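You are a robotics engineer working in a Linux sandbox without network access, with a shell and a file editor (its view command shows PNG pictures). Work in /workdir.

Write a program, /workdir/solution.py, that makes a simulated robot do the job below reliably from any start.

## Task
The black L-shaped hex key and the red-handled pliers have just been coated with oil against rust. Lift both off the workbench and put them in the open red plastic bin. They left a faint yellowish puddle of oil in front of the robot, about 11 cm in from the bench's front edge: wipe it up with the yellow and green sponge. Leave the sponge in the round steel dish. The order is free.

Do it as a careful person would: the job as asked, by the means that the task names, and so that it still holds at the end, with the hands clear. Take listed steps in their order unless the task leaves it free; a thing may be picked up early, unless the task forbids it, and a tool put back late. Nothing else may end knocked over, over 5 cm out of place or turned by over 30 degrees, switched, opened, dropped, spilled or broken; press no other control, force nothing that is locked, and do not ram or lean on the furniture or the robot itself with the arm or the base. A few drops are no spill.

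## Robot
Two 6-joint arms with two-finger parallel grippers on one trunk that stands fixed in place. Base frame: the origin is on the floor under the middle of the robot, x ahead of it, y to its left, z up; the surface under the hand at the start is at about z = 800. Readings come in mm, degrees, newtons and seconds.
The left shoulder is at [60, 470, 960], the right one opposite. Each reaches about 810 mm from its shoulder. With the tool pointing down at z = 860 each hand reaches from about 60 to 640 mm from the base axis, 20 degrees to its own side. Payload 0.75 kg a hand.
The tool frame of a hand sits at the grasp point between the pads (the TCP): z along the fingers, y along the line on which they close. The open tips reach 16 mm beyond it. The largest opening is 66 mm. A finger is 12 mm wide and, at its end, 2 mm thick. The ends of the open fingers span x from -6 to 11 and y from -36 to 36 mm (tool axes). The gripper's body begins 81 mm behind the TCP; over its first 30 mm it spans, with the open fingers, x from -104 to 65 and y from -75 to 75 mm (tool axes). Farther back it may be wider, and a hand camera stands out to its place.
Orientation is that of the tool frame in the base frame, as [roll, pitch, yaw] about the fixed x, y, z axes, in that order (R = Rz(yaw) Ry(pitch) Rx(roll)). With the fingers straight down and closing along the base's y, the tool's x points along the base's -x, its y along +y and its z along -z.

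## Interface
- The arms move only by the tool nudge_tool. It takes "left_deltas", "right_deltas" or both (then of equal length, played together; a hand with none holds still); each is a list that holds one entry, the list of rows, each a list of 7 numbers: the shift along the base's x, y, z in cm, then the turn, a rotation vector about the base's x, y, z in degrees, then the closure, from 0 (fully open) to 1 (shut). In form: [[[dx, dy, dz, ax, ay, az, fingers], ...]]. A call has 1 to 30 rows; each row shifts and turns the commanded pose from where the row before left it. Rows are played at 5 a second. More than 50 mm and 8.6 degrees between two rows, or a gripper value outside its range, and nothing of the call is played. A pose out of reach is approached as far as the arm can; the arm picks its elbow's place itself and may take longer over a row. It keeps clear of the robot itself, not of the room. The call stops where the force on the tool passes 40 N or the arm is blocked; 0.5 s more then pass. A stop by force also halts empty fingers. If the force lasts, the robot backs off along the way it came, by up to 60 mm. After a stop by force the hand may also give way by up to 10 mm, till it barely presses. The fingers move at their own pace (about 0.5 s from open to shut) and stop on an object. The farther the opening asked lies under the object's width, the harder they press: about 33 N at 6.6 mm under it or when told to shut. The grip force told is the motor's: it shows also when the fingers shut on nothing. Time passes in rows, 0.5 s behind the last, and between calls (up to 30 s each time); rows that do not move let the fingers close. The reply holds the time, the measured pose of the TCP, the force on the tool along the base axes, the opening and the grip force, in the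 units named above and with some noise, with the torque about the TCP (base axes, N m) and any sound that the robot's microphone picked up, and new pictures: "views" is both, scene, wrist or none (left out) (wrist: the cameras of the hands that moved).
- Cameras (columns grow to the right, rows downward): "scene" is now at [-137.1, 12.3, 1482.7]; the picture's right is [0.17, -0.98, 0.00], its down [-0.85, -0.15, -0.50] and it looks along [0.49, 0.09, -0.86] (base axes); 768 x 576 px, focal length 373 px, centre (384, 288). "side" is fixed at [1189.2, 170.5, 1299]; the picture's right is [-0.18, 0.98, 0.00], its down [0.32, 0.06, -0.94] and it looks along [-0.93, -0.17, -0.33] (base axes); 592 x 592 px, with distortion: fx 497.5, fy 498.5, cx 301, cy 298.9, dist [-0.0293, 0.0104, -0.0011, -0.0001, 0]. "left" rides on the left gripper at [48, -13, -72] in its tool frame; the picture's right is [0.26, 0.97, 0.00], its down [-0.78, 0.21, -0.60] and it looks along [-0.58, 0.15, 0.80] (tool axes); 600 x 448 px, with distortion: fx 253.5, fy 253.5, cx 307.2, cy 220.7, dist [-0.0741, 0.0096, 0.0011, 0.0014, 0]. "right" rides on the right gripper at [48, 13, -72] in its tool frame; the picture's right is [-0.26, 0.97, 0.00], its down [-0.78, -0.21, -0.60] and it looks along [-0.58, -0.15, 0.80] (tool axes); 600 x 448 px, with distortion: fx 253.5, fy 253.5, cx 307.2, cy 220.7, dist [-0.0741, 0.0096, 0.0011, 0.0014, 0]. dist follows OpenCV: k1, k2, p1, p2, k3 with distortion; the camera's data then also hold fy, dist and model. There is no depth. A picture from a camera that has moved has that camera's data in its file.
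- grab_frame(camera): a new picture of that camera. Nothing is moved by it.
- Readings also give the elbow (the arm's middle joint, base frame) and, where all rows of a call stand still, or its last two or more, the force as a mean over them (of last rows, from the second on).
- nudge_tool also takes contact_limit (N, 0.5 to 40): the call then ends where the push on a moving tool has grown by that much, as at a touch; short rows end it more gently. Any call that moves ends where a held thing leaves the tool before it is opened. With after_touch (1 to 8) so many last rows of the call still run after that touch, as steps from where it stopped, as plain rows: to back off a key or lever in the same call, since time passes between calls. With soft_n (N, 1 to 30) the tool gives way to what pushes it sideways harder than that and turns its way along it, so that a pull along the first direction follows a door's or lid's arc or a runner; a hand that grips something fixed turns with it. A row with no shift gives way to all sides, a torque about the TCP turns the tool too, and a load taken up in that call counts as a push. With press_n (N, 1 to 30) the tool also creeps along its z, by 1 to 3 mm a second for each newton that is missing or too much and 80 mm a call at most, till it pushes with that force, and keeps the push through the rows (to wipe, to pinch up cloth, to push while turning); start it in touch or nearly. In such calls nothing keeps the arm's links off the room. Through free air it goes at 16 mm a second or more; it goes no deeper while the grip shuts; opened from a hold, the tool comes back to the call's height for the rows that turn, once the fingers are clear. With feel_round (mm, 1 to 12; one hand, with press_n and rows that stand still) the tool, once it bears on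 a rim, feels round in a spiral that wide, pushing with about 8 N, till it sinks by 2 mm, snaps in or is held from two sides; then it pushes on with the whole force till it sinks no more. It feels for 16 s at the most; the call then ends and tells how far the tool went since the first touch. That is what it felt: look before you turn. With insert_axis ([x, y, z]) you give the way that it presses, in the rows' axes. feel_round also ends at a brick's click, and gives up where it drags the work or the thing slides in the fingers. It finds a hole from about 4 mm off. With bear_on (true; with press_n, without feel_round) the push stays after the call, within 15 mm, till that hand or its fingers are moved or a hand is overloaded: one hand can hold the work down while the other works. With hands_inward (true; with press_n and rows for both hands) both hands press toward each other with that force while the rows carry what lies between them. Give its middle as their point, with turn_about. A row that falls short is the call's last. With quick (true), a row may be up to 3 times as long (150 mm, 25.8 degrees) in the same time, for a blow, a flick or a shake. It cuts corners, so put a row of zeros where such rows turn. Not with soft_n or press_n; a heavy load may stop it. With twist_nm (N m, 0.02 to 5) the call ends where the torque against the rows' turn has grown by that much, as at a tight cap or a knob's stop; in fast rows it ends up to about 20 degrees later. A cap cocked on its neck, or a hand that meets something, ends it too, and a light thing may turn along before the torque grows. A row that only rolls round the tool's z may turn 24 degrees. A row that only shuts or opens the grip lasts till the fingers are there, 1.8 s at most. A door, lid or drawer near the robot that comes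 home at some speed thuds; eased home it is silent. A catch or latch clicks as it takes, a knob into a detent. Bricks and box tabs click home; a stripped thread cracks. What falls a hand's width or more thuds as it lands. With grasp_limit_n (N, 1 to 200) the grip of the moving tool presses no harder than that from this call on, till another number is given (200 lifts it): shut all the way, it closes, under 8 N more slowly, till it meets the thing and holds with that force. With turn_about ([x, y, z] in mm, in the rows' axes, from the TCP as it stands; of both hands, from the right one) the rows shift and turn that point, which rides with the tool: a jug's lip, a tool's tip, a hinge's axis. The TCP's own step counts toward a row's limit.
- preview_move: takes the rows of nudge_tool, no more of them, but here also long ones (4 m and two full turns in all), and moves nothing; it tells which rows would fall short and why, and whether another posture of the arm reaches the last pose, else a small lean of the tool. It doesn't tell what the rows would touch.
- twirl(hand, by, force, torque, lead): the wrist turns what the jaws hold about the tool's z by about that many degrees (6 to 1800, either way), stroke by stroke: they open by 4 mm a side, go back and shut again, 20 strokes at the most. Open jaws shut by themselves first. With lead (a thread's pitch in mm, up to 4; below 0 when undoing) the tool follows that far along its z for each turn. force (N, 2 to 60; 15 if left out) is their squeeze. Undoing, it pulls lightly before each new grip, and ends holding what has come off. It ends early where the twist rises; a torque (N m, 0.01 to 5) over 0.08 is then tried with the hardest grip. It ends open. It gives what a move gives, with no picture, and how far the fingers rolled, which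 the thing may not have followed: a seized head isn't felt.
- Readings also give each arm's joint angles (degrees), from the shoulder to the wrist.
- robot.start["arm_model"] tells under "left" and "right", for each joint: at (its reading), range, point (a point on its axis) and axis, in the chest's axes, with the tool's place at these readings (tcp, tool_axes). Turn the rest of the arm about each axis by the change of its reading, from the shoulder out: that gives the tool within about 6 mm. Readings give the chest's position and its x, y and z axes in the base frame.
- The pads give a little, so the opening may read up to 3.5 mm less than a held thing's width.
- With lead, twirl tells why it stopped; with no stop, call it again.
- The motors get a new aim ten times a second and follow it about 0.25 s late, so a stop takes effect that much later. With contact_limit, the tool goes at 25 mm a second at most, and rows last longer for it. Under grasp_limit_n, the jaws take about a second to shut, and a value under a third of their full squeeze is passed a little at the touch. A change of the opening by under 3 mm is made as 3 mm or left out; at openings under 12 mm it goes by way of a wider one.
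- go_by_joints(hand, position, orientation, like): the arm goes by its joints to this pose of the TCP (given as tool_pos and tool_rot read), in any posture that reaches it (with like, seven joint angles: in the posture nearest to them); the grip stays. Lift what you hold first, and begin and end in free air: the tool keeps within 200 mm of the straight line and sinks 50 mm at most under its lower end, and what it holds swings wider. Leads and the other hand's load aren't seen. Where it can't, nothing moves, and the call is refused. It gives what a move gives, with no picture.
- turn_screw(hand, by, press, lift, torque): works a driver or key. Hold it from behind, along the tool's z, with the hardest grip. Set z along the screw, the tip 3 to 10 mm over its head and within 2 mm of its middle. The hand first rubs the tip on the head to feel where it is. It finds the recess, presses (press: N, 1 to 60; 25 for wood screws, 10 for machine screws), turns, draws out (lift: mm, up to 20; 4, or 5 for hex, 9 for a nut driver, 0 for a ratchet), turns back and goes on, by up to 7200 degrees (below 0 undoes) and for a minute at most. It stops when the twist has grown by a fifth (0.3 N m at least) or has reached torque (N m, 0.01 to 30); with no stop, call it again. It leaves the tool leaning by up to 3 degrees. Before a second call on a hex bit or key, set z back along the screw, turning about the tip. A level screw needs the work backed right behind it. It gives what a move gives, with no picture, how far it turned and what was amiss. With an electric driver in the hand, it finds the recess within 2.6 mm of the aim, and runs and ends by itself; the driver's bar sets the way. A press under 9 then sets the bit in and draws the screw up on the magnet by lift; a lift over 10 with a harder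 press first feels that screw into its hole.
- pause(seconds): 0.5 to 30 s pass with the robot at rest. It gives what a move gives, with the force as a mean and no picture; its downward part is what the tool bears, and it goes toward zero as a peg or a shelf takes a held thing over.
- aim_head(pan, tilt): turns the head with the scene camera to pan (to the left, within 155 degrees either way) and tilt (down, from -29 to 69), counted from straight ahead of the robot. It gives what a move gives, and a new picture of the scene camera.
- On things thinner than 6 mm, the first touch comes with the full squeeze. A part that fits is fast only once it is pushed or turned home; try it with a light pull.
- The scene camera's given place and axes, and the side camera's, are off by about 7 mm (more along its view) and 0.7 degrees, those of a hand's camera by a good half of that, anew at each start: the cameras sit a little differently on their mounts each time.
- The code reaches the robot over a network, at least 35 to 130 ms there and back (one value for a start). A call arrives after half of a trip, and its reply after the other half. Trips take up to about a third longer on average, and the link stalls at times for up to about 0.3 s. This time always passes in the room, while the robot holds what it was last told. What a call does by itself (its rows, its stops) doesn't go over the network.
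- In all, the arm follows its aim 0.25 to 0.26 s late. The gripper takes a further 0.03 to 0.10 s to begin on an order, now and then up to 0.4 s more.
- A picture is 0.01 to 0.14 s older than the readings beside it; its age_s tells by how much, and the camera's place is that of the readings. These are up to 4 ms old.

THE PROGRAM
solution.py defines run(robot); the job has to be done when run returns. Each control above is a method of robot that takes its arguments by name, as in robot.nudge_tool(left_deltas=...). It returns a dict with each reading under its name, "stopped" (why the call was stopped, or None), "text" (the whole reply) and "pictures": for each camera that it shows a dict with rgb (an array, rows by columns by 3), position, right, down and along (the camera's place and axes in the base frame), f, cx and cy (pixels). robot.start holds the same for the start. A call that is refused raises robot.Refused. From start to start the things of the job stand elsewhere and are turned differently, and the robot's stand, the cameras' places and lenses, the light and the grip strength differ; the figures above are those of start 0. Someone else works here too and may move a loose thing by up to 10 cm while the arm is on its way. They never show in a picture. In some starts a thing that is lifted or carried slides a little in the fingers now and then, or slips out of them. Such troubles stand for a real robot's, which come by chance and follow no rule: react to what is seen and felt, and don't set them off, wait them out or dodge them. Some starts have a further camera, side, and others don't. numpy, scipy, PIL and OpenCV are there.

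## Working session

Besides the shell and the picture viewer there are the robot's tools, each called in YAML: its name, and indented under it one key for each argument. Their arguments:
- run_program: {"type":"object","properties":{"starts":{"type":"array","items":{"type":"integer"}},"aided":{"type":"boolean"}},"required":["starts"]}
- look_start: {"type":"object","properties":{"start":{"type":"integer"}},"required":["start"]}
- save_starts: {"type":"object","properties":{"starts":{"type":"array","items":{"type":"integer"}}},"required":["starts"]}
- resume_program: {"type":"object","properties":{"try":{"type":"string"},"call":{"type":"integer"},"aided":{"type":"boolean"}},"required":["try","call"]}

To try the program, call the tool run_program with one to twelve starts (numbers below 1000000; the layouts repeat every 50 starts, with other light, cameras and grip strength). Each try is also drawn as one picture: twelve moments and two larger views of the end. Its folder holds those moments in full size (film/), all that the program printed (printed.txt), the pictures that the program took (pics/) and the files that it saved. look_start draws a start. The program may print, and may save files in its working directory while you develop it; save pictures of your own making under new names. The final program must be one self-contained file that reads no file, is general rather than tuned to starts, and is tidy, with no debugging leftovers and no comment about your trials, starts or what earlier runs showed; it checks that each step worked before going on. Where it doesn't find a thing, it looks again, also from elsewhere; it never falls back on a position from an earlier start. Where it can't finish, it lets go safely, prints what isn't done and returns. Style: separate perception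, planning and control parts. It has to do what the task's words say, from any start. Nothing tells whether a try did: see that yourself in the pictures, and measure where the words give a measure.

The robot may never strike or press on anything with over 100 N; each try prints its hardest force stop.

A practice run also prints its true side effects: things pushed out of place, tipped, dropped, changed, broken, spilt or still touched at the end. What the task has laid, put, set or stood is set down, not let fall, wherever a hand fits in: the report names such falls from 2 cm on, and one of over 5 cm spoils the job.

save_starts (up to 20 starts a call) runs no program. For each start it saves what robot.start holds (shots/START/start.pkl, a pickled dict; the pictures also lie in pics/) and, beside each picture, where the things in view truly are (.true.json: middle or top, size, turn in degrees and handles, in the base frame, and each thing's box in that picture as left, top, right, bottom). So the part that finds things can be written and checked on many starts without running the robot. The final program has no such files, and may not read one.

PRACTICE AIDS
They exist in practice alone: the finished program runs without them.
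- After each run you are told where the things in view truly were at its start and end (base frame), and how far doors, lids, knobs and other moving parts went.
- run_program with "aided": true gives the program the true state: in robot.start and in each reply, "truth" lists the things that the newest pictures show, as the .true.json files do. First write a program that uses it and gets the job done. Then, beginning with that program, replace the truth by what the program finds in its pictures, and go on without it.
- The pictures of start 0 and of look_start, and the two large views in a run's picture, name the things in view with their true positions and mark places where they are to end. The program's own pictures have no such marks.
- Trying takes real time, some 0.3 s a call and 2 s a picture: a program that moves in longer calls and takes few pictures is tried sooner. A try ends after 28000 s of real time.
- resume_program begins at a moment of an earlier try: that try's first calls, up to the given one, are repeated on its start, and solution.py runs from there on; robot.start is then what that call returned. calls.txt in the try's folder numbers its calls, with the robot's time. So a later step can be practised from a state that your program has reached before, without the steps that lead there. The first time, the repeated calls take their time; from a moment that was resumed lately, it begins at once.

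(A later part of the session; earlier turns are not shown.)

```bash
cd /workdir && cat src/b_perception.py
```

```text
# ======================================================================================
# Perception
# ======================================================================================

class Grid:
    """A raster on the bench; rows run along x and columns along y."""

    def __init__(self, middle, half, step):
        half = np.broadcast_to(half, 2)
        self.step = step
        self.origin = np.array(middle[:2], float) - half
        self.shape = tuple(int(2 * h / step) + 1 for h in half)

    def xy(self, index):
        return self.origin + np.asarray(index) * self.step

    def index(self, xy):
        return (np.asarray(xy)[..., :2] - self.origin) / self.step

    @cached_property
    def points(self):
        return self.xy(np.moveaxis(np.indices(self.shape), 0, -1))


def disc(radius):
    size = 2 * int(round(radius)) + 1
    return cv2.getStructuringElement(cv2.MORPH_ELLIPSE, (size, size))


def blur(image, sigma):
    rows, columns = np.broadcast_to(sigma, 2)
    return cv2.GaussianBlur(image.astype(np.float32), (0, 0), sigmaX=float(columns), sigmaY=float(rows))


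def masked_blur(image, mask, sigma):
    return blur(image * mask, sigma) / (blur(mask, sigma) + 1e-4)


def climb(score, start, steps, tolerance=0.02):
    """The nearest maximum of score."""
    start, steps = np.array(start, float), np.array(steps, float)
    simplex = np.vstack([np.zeros(len(start)), np.eye(len(start))])
    found = minimize(lambda x: -score(start + x * steps), simplex[0], method="Nelder-Mead",
                     options={"initial_simplex": simplex, "xatol": tolerance, "fatol": 1e-3})
    return start + found.x * steps


class View:
    """A picture with its camera. Tones are log(R/G), log(B/G) and log(G), less the wood's."""

    def __init__(self, picture, wood_tone=None):
        self.rgb = np.ascontiguousarray(picture["rgb"])
        self.position = np.array(picture["position"], float)
        axes = np.array([picture["right"], picture["down"], picture["along"]]).T
        self.axes = Rotation.from_matrix(axes).as_matrix()
        self.focal = np.array([picture["f"], picture.get("fy", picture["f"])])
        self.centre = np.array([picture["cx"], picture["cy"]])
        self.distortion = picture.get("dist")
        self.clear = np.ones(self.rgb.shape[:2], np.float32)
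        red, green, blue = np.moveaxis(np.log(blur(self.rgb, 0.6) + 4), -1, 0)
        tones = np.dstack([red - green, blue - green, green])
        self.wood_tone = self._wood_tone(tones, wood_tone)
        self.tones = tones - self.wood_tone

    def _wood_tone(self, tones, earlier):
        grid = Grid(ZONE_MIDDLE, (170, 500), 4)
        samples = self.from_above(tones, grid, 0)[self.from_above(self.clear, grid, 0) > 0.99]
        tone = np.array([0.11, -0.38, 4.8], np.float32) if earlier is None else earlier
        windows = [(0.25, 0.22, 1.1), (0.1, 0.12, 0.6)] if earlier is None else [(0.08, 0.1, 0.6)]
        for window in windows:
            alike = samples[np.all(np.abs(samples - tone) < window, axis=1)]
            if len(alike) > 300:
                tone = np.median(alike, axis=0)
        return tone

    def project(self, points):
        seen = (points - self.position) @ self.axes
        x, y = np.moveaxis(np.clip(seen[..., :2] / np.maximum(seen[..., 2:], 1e-3), -2, 2), -1, 0)
        if self.distortion is not None:
            k1, k2, p1, p2, k3 = self.distortion
            r2 = x * x + y * y
            gain = 1 + r2 * (k1 + r2 * (k2 + r2 * k3))
            x, y = (x * gain + 2 * p1 * x * y + p2 * (r2 + 2 * x * x),
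                    y * gain + p1 * (r2 + 2 * y * y) + 2 * p2 * x * y)
        return np.stack([x, y], -1) * self.focal + self.centre

    def from_above(self, image, grid, height):
        """The image resampled on a level plane; zero outside the picture."""
        pixels = self.project(at_height(grid.points, height)).astype(np.float32)
        return cv2.remap(image, pixels[..., 0], pixels[..., 1], cv2.INTER_LINEAR)

    def sample(self, image, points):
        return map_coordinates(image, np.moveaxis(self.project(points), -1, 0)[::-1], order=1)

    def hide(self, parts, margin):
        """Marks what these convex parts cover as not in view."""
        covered = np.zeros(self.clear.shape, np.uint8)
        for part in parts:
            cv2.fillConvexPoly(covered, cv2.convexHull(self.project(part).round().astype(np.int32)), 1)
        self.clear[cv2.dilate(covered, disc(margin)) > 0] = 0

    @cached_property
    def colours(self):
        """For each colour, how surely each pixel has it."""
        u, v, light = np.moveaxis(self.tones, -1, 0)
        red, green = ramp(u, 0.14, 0.34), ramp(u, -0.18, -0.34) * ramp(v, 0.35, 0.25)
        grey = ramp(v, 0.08, 0.2) * ramp(np.abs(u + 0.1), 0.25, 0.15)
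        yellow = ramp(0.2 * np.clip(light, 0, 0.5) - v, 0.12, 0.24) * (1 - green) * (1 - red)
        wood = (np.abs(u) < 0.11) & (v < 0.13) & (v > -0.25) & (light > -0.85) & (light < 0.45)
        return {"red": red, "green": green, "yellow": yellow, "steel": grey, "wood": wood.astype(np.float32)}


# ---- where a hand's camera is --------------------------------------------------------

def wood_grain(view, grid, finest):
    """The bench's grain from above, at even contrast, and where it shows."""
    wood = cv2.morphologyEx(view.colours["wood"], cv2.MORPH_CLOSE, np.ones((2, 2), np.uint8))
    shows = view.from_above(cv2.erode(wood, np.ones((5, 5), np.uint8)) * view.clear, grid, 0) > 0.99
    light = view.from_above(view.tones[..., 2], grid, 0)
    grain = (masked_blur(light, shows, finest / grid.step) - masked_blur(light, shows, 9 / grid.step)) * shows
    contrast = np.sqrt(masked_blur(grain * grain, shows, 20 / grid.step)) + 0.01
    return np.clip(grain / contrast, -2, 2).astype(np.float32), shows.astype(np.float32)


def match_patches(grain, shows, reference, reference_shows, reach, size=26):
    """For patches of grain: their places, their places in the reference, and the likeness."""
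    padded, matches = np.pad(reference, reach), []
    for i, j in product(*(range(0, n - size, size // 2) for n in grain.shape)):
        patch, mask = grain[i:i + size, j:j + size], shows[i:i + size, j:j + size]
        if mask.mean() < 0.5 or reference_shows[i:i + size, j:j + size].mean() < 0.5:
            continue
        area = padded[i:i + size + 2 * reach, j:j + size + 2 * reach]
        energy = np.maximum(cv2.matchTemplate(area * area, mask, cv2.TM_CCORR), 0.2 * size * size)
        like = cv2.matchTemplate(area, patch, cv2.TM_CCORR) / np.sqrt((patch * patch).sum() * energy + 1e-6)
        u, v = np.unravel_index(like.argmax(), like.shape)
        if like[u, v] > 0.3 and 0 < u < 2 * reach and 0 < v < 2 * reach:
            fine = [(a - c) / (2 * (a - 2 * b + c) - 1e-9) for a, b, c in (like[u - 1:u + 2, v], like[u, v - 1:v + 2])]
            place = np.argwhere(mask).mean(0) + (i, j)
            matches.append([*place, *(place + (u - reach, v - reach) + fine), like[u, v]])
    matches = np.array(matches).reshape(-1, 5)
    return matches[:, :2], matches[:, 2:4], matches[:, 4]


def register(view, reference, doubt, doubt_angle):
    """Corrects the view's camera so that its wood grain lies on the reference's. False if it can't."""
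    position, axes = view.position, view.axes
    height = position[2] - BENCH
    grid = Grid(position + axes[:, 2] * height * 0.6, min(300, 1.3 * height + 40), 2.0)
    known = wood_grain(reference, grid, 1.5)
    change, agree = np.zeros(6), np.zeros(0, bool)
    for reach, scales in ((2 * doubt + 2 * doubt_angle * height, (12, 6, 3)), (12, (4, 2)), (6, (1.5,))):
        here, there, likeness = match_patches(*wood_grain(view, grid, 2.2), *known, int(reach / grid.step))
        if len(here) < 10:
            agree = np.zeros(0, bool)
            break
        rays = (at_height(grid.xy(here), 0) - view.position) @ view.axes @ axes.T

        def misses(x):
            start, ways = position + x[:3], rays @ turned(x[3:]).T
            return start[:2] + ways[:, :2] * ((BENCH - start[2]) / ways[:, 2:]) - grid.xy(there)

        def residuals(x, scale):
            miss = misses(x)
            square = (miss * miss).sum(1) + 1e-9
            weight = 2 * likeness * np.sqrt(np.log1p(square / scale ** 2) / square)
            return np.r_[(miss * weight[:, None]).ravel(), x[:3] / doubt, x[3:] / doubt_angle]

        for scale in scales:
            change = least_squares(residuals, change, args=(scale,), method="lm", max_nfev=200,
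                                   x_scale=[5, 5, 5, 0.03, 0.03, 0.03]).x
        view.position, view.axes = position + change[:3], turned(change[3:]) @ axes
        agree = (np.linalg.norm(misses(change), axis=1) < 2.5) & (likeness > 0.55)
    if agree.sum() >= 14 and agree.mean() > 0.55:
        return True
    view.position, view.axes = position, axes
    return False


def camera_offset(view, tcp, tool, sign):
    """How far a hand's camera sits from its nominal place (tool axes), by the open fingertips.

    Returns the offset and how crisply the fingertips showed."""
    outline = TIP_OUTLINE * [1, sign, 1]
    share = np.linspace(0.1, 0.9, 9)[:, None]
    bright = np.log(blur(view.rgb.max(2), 0.8) + 10)

    def contrast(image, offset):
        pixels = view.project((outline - offset) @ tool.T + tcp)
        starts, ways = pixels[:, :-1, None], np.diff(pixels, axis=1)[:, :, None]
        outward = ways[..., ::-1] * [1, -1] / np.linalg.norm(ways, axis=-1, keepdims=True)
        outward *= 1.5 * sign * np.array([1, -1])[:, None, None, None]
        outer, inner = (map_coordinates(image, np.moveaxis(starts + ways * share + s * outward, -1, 0)[::-1], order=1)
                        for s in (1, -1))
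        return np.clip(outer - inner, -1, 1.5).mean()

    soft = blur(bright, 2)
    offset = max(corners(span(-9, 9, 1.5), span(-7.5, 7.5, 1.5), span(-9, 9, 3)), key=lambda o: contrast(soft, o))
    for image in (soft, bright):
        offset = climb(lambda o: contrast(image, o), offset, (1, 1, 1))
    return offset, contrast(bright, offset)


# ---- where the things are ------------------------------------------------------------

@lru_cache(None)
def template(mark, radius):
    """Points in and round a mark, with weights that sum to 1/2 and to -1/2."""
    axis = span(-radius - mark.rim, radius + mark.rim, 1.5)
    points = np.stack(np.meshgrid(axis, axis), -1).reshape(-1, 2)
    depth = mark.outline(points)
    inside, around = (depth < 0) & (depth > -mark.hollow), (depth > 0) & (depth < mark.rim)
    weights = inside / inside.sum() / 2 - around / around.sum() / 2
    return points[inside | around], weights[inside | around]


def evidence(view, mark, grid, floor):
    """From above: 1 where the mark's colour shows and -1 where another does; and what is in view."""
    height = floor + mark.height
    clear = (view.from_above(view.clear, grid, height) > 0.99).astype(np.float32)
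    if mark.colour == "thin dark":
        red_light = view.from_above(view.tones[..., 0] + view.tones[..., 2], grid, height)
        darker = cv2.morphologyEx(red_light, cv2.MORPH_BLACKHAT, disc(10 / grid.step))
        grey = view.from_above(view.colours["steel"], grid, height)
        off_platform = grid.points[..., 0] > PLATFORM_EDGE + 35
        has = (ramp(darker + 0.4 * grey, 0.3, 0.8) * off_platform).astype(np.float32)
    else:
        has = view.from_above(view.colours[mark.colour], grid, height)
    return (2 * has - 1) * clear, clear


def refine_flat(view, thing):
    """The best fit of a flat mark close to where the thing is thought to lie.

    What the part in view leaves open stays as it was."""
    kind = thing.kind
    grid = Grid(thing.xy, kind.radius + 40, 1.0)
    points, weights = template(kind.mark, kind.radius)
    sharp, seen = evidence(view, kind.mark, grid, thing.floor)
    inside = weights > 0

    def placed(pose):
        return Thing(kind, *pose[:3], thing.side, thing.floor, np.clip(pose[3], 0, PLIERS_SPREAD) * kind.hinged)

    def fit(image, pose):
        cells = grid.index(placed(pose).world(points)).T
        has, shows = (map_coordinates(layer, cells, order=1) for layer in (image, seen))
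        shares = [has[part].sum() / max(shows[part].sum(), 0.15 * part.sum()) for part in (inside, ~inside)]
        return (shares[0] - shares[1]) / 2, shows[inside].mean()

    def score(image, pose):
        return fit(image, pose)[0] - (placed(pose).shift_from(thing) / 80) ** 2 - 1e-3 * abs(pose[3] - thing.spread)

    pose = (thing.x, thing.y, thing.yaw, thing.spread)
    for image, step in ((blur(sharp, 2.5), 3), (blur(sharp, 0.8), 1)):
        pose = climb(lambda p: score(image, p), pose, (step, step, step * DEG, 2 * step * DEG), 0.05)
    match, visible = fit(sharp, pose)
    return replace(placed(pose), match=match, visible=visible)


def find_flat(view, kind, middle, half, floor):
    """The best fit of a flat mark anywhere in an area."""
    grid = Grid(middle, np.add(half, 40), 3.0)
    image, _ = evidence(view, kind.mark, grid, floor)
    points, weights = template(kind.mark, kind.radius)
    size = 2 * int((kind.radius + kind.mark.rim + 10) / grid.step) + 1
    peaks = []
    for yaw, side, spread in product(np.arange(0, kind.symmetry, 5 * DEG) if kind.symmetry else [0.0],
                                     (1, -1) if kind.handed else (1,),
                                     np.linspace(0, PLIERS_SPREAD, 4 if kind.hinged else 1)):
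        shape, kernel = Thing(kind, 0, 0, yaw, side, floor, spread), np.zeros((size, size), np.float32)
        np.add.at(kernel, tuple(np.round(shape.world(points) / grid.step).astype(int).T + size // 2), weights)
        score = cv2.filter2D(image, -1, kernel, borderType=cv2.BORDER_CONSTANT)
        best = np.unravel_index(score.argmax(), score.shape)
        x, y = grid.xy(best)
        peaks.append((score[best], replace(shape, x=x, y=y)))
    rivals = []
    for _, thing in sorted(peaks, key=lambda peak: -peak[0]):
        if len(rivals) < 3 and all(thing.shift_from(other) > 40 for other in rivals):
            rivals.append(thing)
    return max((refine_flat(view, thing) for thing in rivals), key=lambda t: t.match * t.visible)


def refine_solid(view, thing, doubt=80.0, size=200):
    """The best fit of a thing's coloured silhouette within about doubt of where it is thought to lie."""
    colours = [colour for colour, _ in thing.kind.blocks]
    pixels = view.project(np.vstack(thing.solids()))
    zoom = size / (1.5 * np.ptp(pixels, axis=0).max() + 1)
    origin = (pixels.min(0) + pixels.max(0) - size / zoom) / 2
    to_window = np.array([[zoom, 0, -zoom * origin[0]], [0, zoom, -zoom * origin[1]]])
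    clear = cv2.warpAffine(view.clear, to_window, (size, size))
    has = {colour: cv2.warpAffine(view.colours[colour], to_window, (size, size)) * clear for colour in colours}

    def placed(pose):
        return replace(thing, x=pose[0], y=pose[1], yaw=pose[2])

    def fit(pose):
        """Agreeing less disagreeing pixels, those in view, and all of the silhouette."""
        parts, drawn = placed(pose).solids(), np.zeros((size, size), np.uint8)
        outward = parts[-1].mean(0) - parts[0].mean(0)
        face = max(parts[0] @ outward)
        for i in range(len(parts))[::1 if view.position @ outward > face else -1]:
            outline = cv2.convexHull(np.round((view.project(parts[i]) - origin) * zoom * 16).astype(np.int32))
            cv2.fillConvexPoly(drawn, outline, 1 + colours.index(colours[i]), shift=4)
        agreeing, in_view = sum(has[c][drawn == 1 + colours.index(c)].sum() for c in has), clear[drawn > 0].sum()
        return 2 * agreeing - in_view, in_view, np.count_nonzero(drawn)

    pose = (thing.x, thing.y, thing.yaw)
    area = fit(pose)[2] + 1
    for step in (doubt / 12, 2.0):
        pose = climb(lambda p: fit(p)[0] / area - (placed(p).shift_from(thing) / doubt) ** 2 / 2,
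                     pose, (step, step, step / thing.kind.radius), 0.15)
    balance, in_view, area = fit(pose)
    return replace(placed(pose), match=balance / max(in_view, sum(has.values()).sum(), 1), visible=in_view / (area + 1))


def find_solid(view, kind, middle, half, floor):
    """The best fit of a silhouette, in any posture, to the largest patches of its colours."""
    grid = Grid(middle, half, 4.0)
    coloured = sum(view.colours[colour] for colour in dict(kind.blocks)) * view.clear
    patches = cv2.morphologyEx((view.from_above(coloured, grid, floor + kind.height / 2) > 0.5).astype(np.uint8),
                               cv2.MORPH_OPEN, disc(kind.radius / 30))
    _, _, stats, middles = cv2.connectedComponentsWithStats(patches)
    places = grid.xy(middles[1 + np.argsort(-stats[1:, cv2.CC_STAT_AREA])[:2], ::-1])
    fits = [refine_solid(view, Thing(posture, *place, yaw, floor=floor), 240, 80) for place, posture, yaw in
            product(places, SPONGE_POSTURES if kind == SPONGE else [kind], np.arange(0, 2 * np.pi, 45 * DEG))
            if yaw < posture.symmetry or kind is BIN]
    best = sorted(fits, key=lambda t: -t.match * t.visible)[:3]
    return max((refine_solid(view, thing) for thing in best), key=lambda t: t.match * t.visible, default=None)


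def refine(view, thing):
    return (refine_solid if thing.kind.blocks else refine_flat)(view, thing)


def find(view, kind, middle=ZONE_MIDDLE, half=ZONE_HALF, floor=0.0):
    """The thing in an area, or None if nothing there is enough like it."""
    thing = (find_solid if kind.blocks else find_flat)(view, kind, middle, half, floor)
    return thing if thing and thing.match * np.sqrt(thing.visible) > kind.least_match else None


def track(view, known, middle=ZONE_MIDDLE, half=ZONE_HALF):
    """A known thing as this view shows it; known if its place isn't in view, None if it is gone."""
    near, other = refine(view, known), find(view, known.kind, middle, half, known.floor)
    hidden = near.visible < 0.2
    if other and other.shift_from(near) > 5 and (hidden or other.match > near.match + 0.1):
        return other
    return known if hidden else near if near.match > 0.7 * known.kind.least_match else None


def follow_up(view, kind, known):
    """Where the thing is by the head camera: known as long as the view doesn't contradict it."""
    seen = track(view, known) if known else find(view, kind)
    return known if known and seen and seen.shift_from(known) < 12 else seen


def shows_in_bin(view, kind, box):
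    """Whether this view, from above, shows the tool lying in the bin."""
    seen = find(view, PLIERS_ON_RED if kind is PLIERS else kind, box.xy, 90, BIN_FLOOR + 2)
    return bool(seen) and box.distance(seen.world((45, 0))) < -8


SPONGE_BIAS = 1.3    # a hand's camera sees the sponge this much too far to the camera's own side


def sponge_area(view):
    return (view.colours["green"] + view.colours["yellow"]).sum()


# ---- the oil -------------------------------------------------------------------------

OIL = Grid((430, 0), (230, 400), 2.0)
OIL_MIDDLE = np.array([380.0, 0.0])   # in front of the robot
FAINTEST_OIL = 0.024


def widened(mask, by):
    return cv2.dilate(mask.astype(np.uint8), disc(by / OIL.step)) > 0


def oil_film(views, things):
    """How much yellower than the rest of its plank the bare bench is."""
    red, blue, light = np.moveaxis(np.mean([view.from_above(view.tones, OIL, 0) for view in views], axis=0), -1, 0)
    bare = np.min([view.from_above(view.colours["wood"] * view.clear, OIL, 0) for view in views], axis=0) > 0.99
    for thing in things:
        bare &= thing.distance(OIL.points) > thing.kind.height / 6
    bare = cv2.erode(bare.astype(np.uint8), disc(1)) > 0
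    bare &= masked_blur(light, bare, 3) > masked_blur(light, bare, 40) - 0.3    # not in shadow
    bare &= masked_blur(red, bare, 3) < masked_blur(red, bare, 40) + 0.025     # nor lit by something red
    blue, film = masked_blur(blue, bare, 1.2), np.zeros(OIL.shape)
    for _ in range(3):
        film = masked_blur(blue, bare & (film < 0.015), (2, 25)) - blue
    return cv2.morphologyEx(film * bare, cv2.MORPH_OPEN, disc(2))


def find_puddle(film, sources):
    """The strongest patch of film, by preference where the things lay that dripped, and how strong it is."""
    likely = 0.5 * ramp(np.linalg.norm(OIL.points - OIL_MIDDLE, axis=-1), 300, 150)
    for thing in sources:
        likely = np.maximum(likely, ramp(thing.distance(OIL.points), 120, 20))
    peak = np.unravel_index((blur(film, 8) * likely).argmax(), OIL.shape)
    distance = np.linalg.norm(OIL.points - OIL.xy(peak), axis=-1)
    strength = np.percentile(film[distance < 20], 75)
    oily = ((film > 0.4 * strength) & (distance < 70)) | (distance < 20)
    _, labels = cv2.connectedComponents(widened(oily, 6).astype(np.uint8))
    return labels == labels[peak], strength


def oil_left(film, puddle, strength):
    """Where film still shows in and round the puddle; specks don't count."""
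    oily = (film > max(0.35 * strength, FAINTEST_OIL)) & widened(puddle, 15)
    return cv2.morphologyEx(oily.astype(np.uint8), cv2.MORPH_OPEN, disc(2)) > 0


# ---- the bench and what else stands on it --------------------------------------------

GROUND = Grid((450, 0), (500, 900), 2.0)


def front_edge(view):
    """The x of the bench's front edge, where its top gives way to something darker."""
    grid = Grid((300, 0), (140, 300), 2.0)
    light = view.from_above(view.tones[..., 2], grid, 0)
    profile = np.ma.median(np.ma.array(light, mask=view.from_above(view.clear, grid, 0) < 0.99), axis=1).filled(0)
    dark = np.convolve(profile < np.median(profile[-40:]) - 0.25, np.ones(5), "valid") == 5
    return grid.xy((np.flatnonzero(dark).max(initial=0) + 4, 0))[0]


def map_clutter(view, edge):
    """The most that can stand on the bench, from all that isn't wood."""
    coarse = Grid(GROUND.xy(np.array(GROUND.shape) // 2), (500, 900), 4.0)
    x, y = np.moveaxis(coarse.points, -1, 0)
    other = view.clear * (1 - view.colours["wood"]) * (view.tones[..., 2] < 0.3)
    other = cv2.morphologyEx(cv2.morphologyEx(other, cv2.MORPH_OPEN, disc(2)), cv2.MORPH_CLOSE, disc(5))
    standing = (x > edge + 25) & ((np.abs(y) < ZONE_HALF[1]) | (x > ZONE_MIDDLE[0]))
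    heights = PLATFORM_HEIGHT * (x < PLATFORM_EDGE)
    for height in range(0, 300, 10):
        standing &= view.from_above(other, coarse, height) > 0.5
        heights += 10 * standing
    return cv2.resize(heights.astype(np.float32), GROUND.shape[::-1], interpolation=cv2.INTER_NEAREST)
```

```bash
cd /workdir && cat src/c_planning.py && cat src/d_control.py
```

```text
# ======================================================================================
# Planning
# ======================================================================================

class Terrain:
    """The heights over the bench that a hand and its load have to clear."""

    def __init__(self, edge, clutter, things):
        self.edge, self.heights, self.wider = edge, clutter.copy(), {}
        for thing in things:
            low, high = (GROUND.index(thing.xy + way * thing.kind.radius).astype(int) for way in (-1, 1))
            window = tuple(slice(max(a, 0), b + 1) for a, b in zip(low, high))
            self.heights[window] += thing.heights(GROUND.points[window])

    def lowest(self, points, places, margin):
        """How low the fingertips can go at each place, with these points about them staying clear."""
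        if margin not in self.wider:
            heights = cv2.dilate(self.heights, disc(margin / GROUND.step))
            self.wider[margin] = heights + (heights > 25) * np.float32(margin / 2)
        stride = (GROUND.shape[1], 1)
        cells = np.round(GROUND.index(places)).astype(int) @ stride
        cells = cells[:, None] + np.round(points[:, :2] / GROUND.step).astype(int) @ stride
        return BENCH + (self.wider[margin].take(cells, mode="clip") - points[:, 2].astype(np.float32)).max(1)

    def from_edge(self, points, places):
        """How far in from the bench's front edge all the points lie, at each place."""
        return places[:, 0] + points[:, 0].min() - self.edge


@dataclass(frozen=True)
class Grip:
    """A way to hold a thing."""
    kind: Kind
    side: int
    hold: Hold
    turn: float
    lean: float        # about the line on which the fingers close
    roll: float
    opening: float

    def pose(self, thing):
        """The hand's pose that holds the thing so while it lies flat."""
        yaw = thing.yaw + self.turn
        corner = 5 * abs(np.sin(self.lean)) + self.opening / 2 * abs(np.sin(self.roll))
        height = thing.floor + max(self.hold.height, corner)
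        return np.r_[thing.world(self.hold.point), BENCH + height, yaw, spin(yaw) @ (self.roll, self.lean)]

    def in_hand(self, local, height):
        """Points of the held thing in tool axes, measured from between the fingertips."""
        thing = Thing(self.kind, 0, 0, 0, self.side)
        pose = self.pose(thing)
        return (at_height(thing.world(local), height) - pose[:3]) @ orientation(pose)

    @cached_property
    def load(self):
        return np.vstack([self.in_hand(self.kind.footprint, height) for height in (0, self.kind.height)])

    @cached_property
    def dangling(self):
        """About where the load's long end would hang if it swung between the fingers."""
        return corners((-30, 30), (-20, 20), (0.75 * np.abs(self.load[:, 0]).max(),))

    def points(self, arm, loaded):
        if not loaded:
            return hand_points(arm.sign, self.opening)
        return np.vstack([self.load, hand_points(arm.sign, self.hold.release)])

    def thing_at(self, pose):
        """Where the held thing lies if the hand lets go in this pose."""
        origin, ahead = self.in_hand([(0, 0), (1, 0)], 0) @ orientation(pose).T + pose[:3]
        return Thing(self.kind, *origin[:2], np.arctan2(*(ahead - origin)[1::-1]), self.side)


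@dataclass(frozen=True)
class Plan:
    cost: float = np.inf
    pose: np.ndarray = None
    arm: Arm = None
    grip: Grip = None

    def __bool__(self):
        return bool(np.isfinite(self.cost))


def cheapest(plans):
    return min(plans, key=lambda plan: plan.cost, default=Plan())


def best_place(costs, pose, places, arm, grip):
    best = np.argmin(costs)
    return Plan(costs[best], np.r_[places[best], pose[2:]], arm, grip)


def strain(arm, pose, places):
    """The cost of stretching the arm and rolling the wrist to take this pose at each place."""
    wrist = arm.wrist(at_height(places, pose[2] - BENCH), orientation(pose))
    stretch = np.linalg.norm(wrist, axis=1)
    roll = np.abs(wrap(pose[3] - np.arctan2(wrist[:, 1], wrist[:, 0])))
    cost = 4 * ramp(stretch, REACH - 60, REACH) ** 2 + ramp(roll, 110 * DEG, WRIST_ROLL)
    return np.where((stretch <= REACH) & (stretch > 200) & (roll <= WRIST_ROLL), cost, np.inf)


def effort(arm, pose, places, points, terrain):
    """Strain, and the cost of coming close to other things."""
    cost, points = strain(arm, pose, places), points @ orientation(pose).T
    open_places = np.flatnonzero(np.isfinite(cost))
    for margin, price in ((24, 0.5), (14, 1.5), (8, 4), (4, np.inf)):
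        if len(open_places):
            open_places = open_places[terrain.lowest(points, places[open_places], margin) > pose[2] + 1.5]
            cost[open_places] += price
    return cost


def grips(thing):
    """The ways to hold a thing, each with the cost of its awkwardness; the easiest come first."""
    ways = []
    for hold in (hold for hold in thing.kind.holds if thing.spread <= hold.most_spread):
        rolls = [(0, 0)] + [(way * roll, cost) for roll, cost in hold.rolls for way in (-1, 1)]
        for (opening, narrow), (roll, uneven), half, lean in product(hold.openings, rolls, (0, np.pi), range(-40, 41, 8)):
            grip = Grip(thing.kind, thing.side, hold, hold.direction + half, lean * DEG, roll * DEG, opening)
            ways.append((hold.cost + narrow + uneven + (lean / 18) ** 2, grip))
    return sorted(ways, key=lambda way: way[0])


def plan_picks(arm, thing, terrain, count):
    """The best few ways, all unlike each other, for this arm to take the thing."""
    best = defaultdict(Plan)
    for cost, grip in grips(thing):
        manner = (grip.turn, grip.lean)
        if cost < best[manner].cost:
            pose = grip.pose(thing)
            cost += effort(arm, pose, pose[None, :2], grip.points(arm, False), terrain)[0]
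            best[manner] = cheapest([best[manner], Plan(cost, pose, arm, grip)])
    return sorted(filter(None, best.values()), key=lambda plan: plan.cost)[:count]


def plan_drop(arm, grip, box, terrain):
    """Where in the bin to let go of a tool: as low as the hand can get, and with one end on the floor."""
    places = box.world(Grid((0, 0), (48, 36), 6).points.reshape(-1, 2))
    hand, floor, plans = hand_points(arm.sign, grip.hold.release), BENCH + BIN_FLOOR, []
    hand = hand[hand[:, 2] > -160]
    for turn, lean, roll in product(range(0, 360, 15), (0, -10, 10, -20, 20), (0, -8, 8)):
        yaw = box.yaw + turn * DEG
        pose = np.r_[box.xy, BENCH + 70, yaw, spin(yaw) @ (roll * DEG, lean * DEG)]
        tool = orientation(pose)
        load, points = grip.load @ tool.T, hand @ tool.T
        cost = strain(arm, pose, places) + (lean / 20) ** 2 + (roll / 8) ** 2
        fit = np.isfinite(cost)
        fit[fit] = terrain.lowest(load, places[fit], 8) < BENCH + 70
        if fit.any():
            bare, loaded = (np.array([terrain.lowest(part, places[fit], margin) for margin in (4, 8, 14)])
                            for part in (points, load))
            levels, low, high = np.maximum(bare, loaded), load[:, 2].min(), load[:, 2].max()
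            falls = levels + (low + high - grip.kind.height) / 2 - floor
            gap = np.maximum(np.maximum(bare[1], levels[0]) + low - floor, 0) * ramp(falls[0], 8, 24)
            cost = cost[fit] + (0.15, 0.1, 0.05) @ np.clip(falls, 12, 90) + 0.3 * gap + 4 * ramp(falls[0], 33, 43)
            cost[falls[0] > 43] = np.inf
            plans.append(best_place(cost, at_level(pose, levels[0, cost.argmin()]), places[fit], arm, grip))
    return cheapest(plans)


def plan_rest(arm, grip, terrain, near, receiver=None):
    """A free place on the bench to set a thing down, where the receiving arm can take it well."""
    shifts = Grid((380, 0), (160, 400), 20).points.reshape(-1, 2)
    takers = [(cost, way) for cost, way in grips(Thing(grip.kind, 0, 0, 0, grip.side))
              if cost < 2 and receiver]
    plans = []
    for yaw in np.arange(0, 2 * np.pi, 15 * DEG):
        thing = Thing(grip.kind, 0, 0, yaw, grip.side)
        pose = grip.pose(thing)
        places = shifts + pose[:2]
        cost = effort(arm, pose, places, grip.points(arm, True), terrain) + np.linalg.norm(places - near, axis=1) / 300
        inset = terrain.from_edge(grip.load @ orientation(pose).T, places)
        cost += np.where(inset > 5, 2 * ramp(inset, 40, 5), np.inf)
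        fit = np.isfinite(cost)
        if fit.any() and receiver:
            cost[fit] += np.min([extra + effort(receiver, way.pose(thing), shifts[fit] + way.pose(thing)[:2],
                                                way.points(receiver, False), terrain) for extra, way in takers], axis=0)
        plans.append(best_place(cost, pose, places, arm, grip))
    return cheapest(plans)


def plan_delivery(arm, grip, box, terrain, near):
    """Into the bin or, if this arm can't do that well, to where the other arm can take over."""
    drop = plan_drop(arm, grip, box, terrain)
    if box.y * arm.sign > 0:
        return drop
    relay = plan_rest(arm, grip, terrain, near, arm.other)
    return cheapest([drop, replace(relay, cost=relay.cost + 18)])


def plan_stowing(tool, box, terrain):
    """The way to take a tool that gets it into the bin best."""
    return cheapest(replace(pick, cost=pick.cost + plan_delivery(arm, pick.grip, box, terrain, tool.xy).cost)
                    for arm in (LEFT, RIGHT) for pick in plan_picks(arm, tool, terrain, 9))


def plan_dish(arm, grip, dish, terrain):
    plans = []
    for yaw in np.arange(0, 2 * np.pi, 15 * DEG):
        pose = grip.pose(Thing(grip.kind, dish.x, dish.y, yaw, floor=DISH_FLOOR))
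        points = hand_points(arm.sign, grip.hold.release)
        plans.append(Plan(effort(arm, pose, pose[None, :2], points, terrain)[0], pose, arm, grip))
    return cheapest(plans)


def plan_wipe(arm, grip, oil, terrain):
    """Broadside strokes to and fro over the oily points; the plan's pose is the row of their ends."""
    plans, step, sinking = [], 8.0, 6.0
    points = np.vstack([grip.load, hand_points(arm.sign, grip.hold.widths[1]) + (0, 0, sinking)])
    for yaw in np.arange(0, 2 * np.pi, 15 * DEG):
        sponge = Thing(grip.kind, *oil.mean(0), yaw)
        pose, local = grip.pose(sponge), sponge.local(oil)
        (left, near), (right, far) = local.min(0), local.max(0)
        inset = min(25, (right - left) / 2)
        ends, costs, rubbed = [], [], np.zeros(len(oil))
        for lane in span(left + inset, right - inset, 40):
            stops = np.array([(lane, y) for y in span(near - 25, far + 25, step)])
            places = sponge.world(stops + grip.hold.point)
            cost = effort(arm, pose, places, points, terrain)
            cost[terrain.from_edge(grip.load @ orientation(pose).T, places) < -10] = np.inf
            runs = np.split(np.arange(len(stops)), np.flatnonzero(np.diff(cost < 5)) + 1)
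            run = max(runs, key=lambda r: len(r) * (cost[r[0]] < 5))
            if cost[run[0]] < 5 and len(run) > 3:
                ends.append([np.r_[places[i], pose[2:]] for i in (run[0], run[-1])])
                costs.append(cost[run].mean())
                rubbed += step * (grip.kind.outline(local[:, None] - stops[run]) < -5).sum(1)
        if ends:
            plans.append(Plan(np.mean(costs) + 60 * (1 - ramp(rubbed, 0, 30).mean()), np.array(ends), arm, grip))
    return cheapest(plans)


def plan_sponging(sponge, oil, dish, terrain):
    """The way to take the sponge that serves best for the wiping, if any is due, and for the dish."""
    plans = []
    for arm in (LEFT, RIGHT):
        for pick in plan_picks(arm, sponge, terrain, 18):
            cost = pick.cost + plan_dish(arm, pick.grip, dish, terrain).cost
            if oil is not None and np.isfinite(cost):
                cost += plan_wipe(arm, pick.grip, oil, terrain).cost
            plans.append(replace(pick, cost=cost))
    return cheapest(plans)


def search_spots(box):
    """Places to look at from close by: in the bin, behind it, and then all over the bench."""
    by_bin = [box.xy, box.xy * (1 + 170 / np.linalg.norm(box.xy))] if box else []
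    return by_bin + list(np.array([(500, 100), (480, -130), (330, -100), (500, -380), (300, -380), (330, 520)], float))


def plan_viewpoint(spot):
    """The nearer arm, and a pose from which its camera looks down on the spot."""
    arm = LEFT if spot[1] > 0 else RIGHT
    outward = (spot - arm.shoulder[:2]) / np.linalg.norm(spot - arm.shoulder[:2])
    return arm, np.r_[spot - 50 * outward, BENCH + 190, np.arctan2(outward[1], outward[0]), 0, 0]


def plan_route(arm, start, goal, points, terrain, least):
    """Up, across at a level that clears everything on the way, and to over the goal."""
    start, goal = arm.unwound(start), arm.unwound(goal)
    count = int(max(np.linalg.norm(goal[:2] - start[:2]) / 25, np.abs(goal[3:] - start[3:]).max() / (10 * DEG))) + 2
    line, level = np.linspace(start, goal, count), least
    for _ in range(2):
        route = [arm.within_reach(at_level(pose, level)) for pose in line]
        level = max(least, 22 + max(terrain.lowest(points @ orientation(p).T, p[None, :2], 24)[0] for p in route))
    levels = np.maximum(level, np.linspace(start[2], level, count))
    return [arm.within_reach(at_level(pose, z)) for pose, z in zip(line, levels)]
# ======================================================================================
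# Control
# ======================================================================================

class Setback(Exception):
    """A step didn't work; the job looks again and goes on from what it finds."""


class Impasse(Setback):
    """A setback that another try is unlikely to get over."""


class Link:
    """The robot and its newest readings."""

    def __init__(self, robot):
        self.robot, self.reply = robot, robot.start

    def call(self, control, **arguments):
        try:
            self.reply = getattr(self.robot, control)(**arguments)
        except self.robot.Refused as refusal:
            raise Setback(f"the robot refused a call: {refusal}") from refusal
        return self.reply

    def head_picture(self):
        return self.robot.grab_frame(camera="scene")["pictures"]["scene"]


class Hand:
    """A hand, moved in the working frame: its readings are corrected by what its camera sees."""

    SLACK = 16.0     # of a lift is lost to the joints' friction
    FRICTION = 6.0   # N that a hand reads as upward push while it sinks through free air
    STIFFNESS = 0.5  # N more push for each mm that the command lies deeper

    def __init__(self, link, arm):
        self.link, self.arm = link, arm
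        self.shift, self.twist = np.zeros(3), np.eye(3)
        self.camera_offsets = []
        self.opening = MAX_OPENING
        self.stopped = None
        self.grip = None
        self.firm = None    # width of the grip, for as long as it can be trusted

    def reading(self, name):
        return np.array(self.link.reply[f"{self.arm.name}_{name}"], float)

    def _as_read(self):
        tool = Rotation.from_euler("xyz", self.reading("tool_rot"), degrees=True).as_matrix()
        return self.reading("tool_pos"), tool

    @property
    def pose(self):
        tcp, tool = self._as_read()
        return self.arm.unwound(as_pose(tcp + tool @ TIP + self.shift, self.twist @ tool))

    @property
    def points(self):
        if not self.grip:
            return hand_points(self.arm.sign, self.opening)
        return np.vstack([self.grip.points(self.arm, True), self.grip.dangling])

    def _near_parts(self):
        parts = [part - TIP for part in finger_parts(self.reading("width"))]
        return parts + [self.grip.load] if self.grip else parts

    def solids(self):
        """The arm, the hand and its load as convex point sets."""
        pose = self.pose
        tool, joint = orientation(pose), corners(*[(-35, 35)] * 3)
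        parts = self._near_parts() + [part - TIP for part in body_parts(self.arm.sign)]
        ends = (self.arm.shoulder, self.arm.shoulder + self.arm.wrist(pose[:3], tool))
        links = [np.vstack([joint + self.reading("elbow"), joint + end]) for end in ends]
        return [part @ tool.T + pose[:3] for part in parts] + links

    def _send(self, rows, **options):
        closure = float(1 - self.opening / MAX_OPENING)
        deltas = [[[*map(float, row), closure] for row in rows]]
        return self.link.call("nudge_tool", **{f"{self.arm.name}_deltas": deltas}, **options)["stopped"]

    def _check_grip(self):
        """Fingers that have lost their load close; those that were only loose for a moment don't."""
        def changed():
            return self.firm and abs(self.reading("width") - self.firm) > self.grip.hold.give

        if changed() or self.reading("gripper_force") < 1.5 or self.link.reply["stopped"]:
            self._send(np.zeros((6, 6)))
        name = self.grip.kind.name
        if self.reading("width") < 3.5:
            self.grip = self.firm = None
            raise Setback(f"the {name} slipped out of the fingers")
        if changed():
            self.firm = None
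            raise Setback(f"the {name} slid in the fingers")

    def _play(self, rows, **options):
        """False if the robot stopped before the last row."""
        self.stopped = next(filter(None, (self._send(rows[i:i + 30], **options) for i in range(0, len(rows), 30))), None)
        if self.grip:
            self._check_grip()
        return not self.stopped

    def follow(self, poses, pace=25.0, **options):
        """Moves through the poses at pace mm a row; False if the robot stopped on the way."""
        chain = [self.pose]
        for pose in map(self.arm.unwound, poses):
            way = pose - chain[-1]
            count = max(np.linalg.norm(way[:3]) / pace, np.linalg.norm(way[3:]) / (min(pace, 25) * 0.3 * DEG))
            chain += list(np.linspace(chain[-1], pose, int(count) + 2)[1:])
        tools = [self.twist.T @ orientation(pose) for pose in chain]
        tcps = [pose[:3] - tool @ TIP for pose, tool in zip(chain, tools)]
        turns = [Rotation.from_matrix(b @ a.T).as_rotvec(degrees=True) for a, b in zip(tools, tools[1:])]
        return self._play(np.hstack([np.diff(tcps, axis=0) / 10, turns]), **options)

    def move(self, poses, pace=25.0, **options):
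        if not self.follow(poses, pace, **options):
            raise Setback(f"the {self.arm.name} arm was stopped: {self.stopped}")

    def lift(self, level):
        """Straight up; near the bench in short steps, since the hand swerves as its joints come loose."""
        spot = self.pose
        for _ in range(12):
            if self.pose[2] < min(level - 5, BENCH + 60):
                self.follow([at_level(spot, self.pose[2] + 12)], 8)
        for _ in range(3):
            if self.pose[2] < level - 5:
                self.move([self.arm.within_reach(at_level(spot, level + self.SLACK))], 20)

    def sink(self, goal, level, tolerance=np.inf):
        """Down over the goal in short steps, each taking out the error that is left.

        Ends at the level, within tolerance of the goal's line, or resting lightly on what bears the hand."""
        unmet = 0.0
        for _ in range(30):
            before = self.pose[2]
            if before < level + 1.5 and np.linalg.norm(self.pose[:2] - goal[:2]) < tolerance or before < level - 4:
                return
            step = np.clip(before - level + 1, 0.5, 15)
            self.move([self.arm.within_reach(at_level(goal, before - step))], 8)
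            gained, push = before - self.pose[2], self.reading("ft_force")[2] - self.FRICTION
            unmet = (gained < 0.7 * step) * unmet + step - gained
            if gained < 0.7 * step and push > 4.5:
                self.move([at_level(self.pose, self.pose[2] + min(unmet, (push - 3) / self.STIFFNESS))], 8)
                return

    def descend(self, goal, level, allowance, tolerance=np.inf):
        """Sinks to the level, or to a touch no more than allowance above it; a loose load may touch sooner."""
        self.sink(goal, level, tolerance)
        if self.pose[2] > level + allowance and (self.firm or not self.grip):
            self.firm = None
            raise Setback(f"the {self.arm.name} hand met something on its way down")

    def rub(self, poses):
        return self.follow([at_level(pose, self.pose[2]) for pose in poses], 15, press_n=3, insert_axis=[0, 0, -1])

    def shut(self, force):
        """Returns the width at which the fingers come to rest."""
        self.opening = 0.0
        for _ in range(2):
            self._play(np.zeros((4, 6)), grasp_limit_n=force)
        return float(self.reading("width"))

    def take_hold(self, grip):
        width = self.shut(grip.hold.force)
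        if grip.hold.widths[0] < width < grip.hold.widths[1]:
            self.grip, self.firm = grip, width
        return bool(self.grip)

    def open(self, opening):
        self.opening, self.grip, self.firm = opening, None, None
        self._play(np.zeros((4, 6)), grasp_limit_n=FULL_FORCE)

    def look(self, reference):
        """The hand camera's view in the working frame; it also renews the correction of the readings."""
        self._play(np.zeros((1, 6)), views="wrist")
        view = View(self.link.reply["pictures"][self.arm.name], reference.wood_tone)
        tcp, tool = self._as_read()
        if len(self.camera_offsets) < 5 and not self.grip and self.reading("width") > MAX_OPENING - 1:
            offset, contrast = camera_offset(view, tcp, tool, self.arm.sign)
            if contrast > 0.55:
                self.camera_offsets.append(offset)
        if self.camera_offsets:
            view.position = view.position + tool @ np.median(self.camera_offsets, axis=0)
        tip, axes = tcp + tool @ TIP, view.axes
        lever = view.position - tip
        view.hide([part @ tool.T + tip for part in self._near_parts()], 6)
        view.position, view.axes = tip + self.shift + self.twist @ lever, self.twist @ axes
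        register(view, reference, 10, 4 * DEG)
        self.twist = view.axes @ axes.T
        self.shift = view.position - self.twist @ lever - tip
        return view
```

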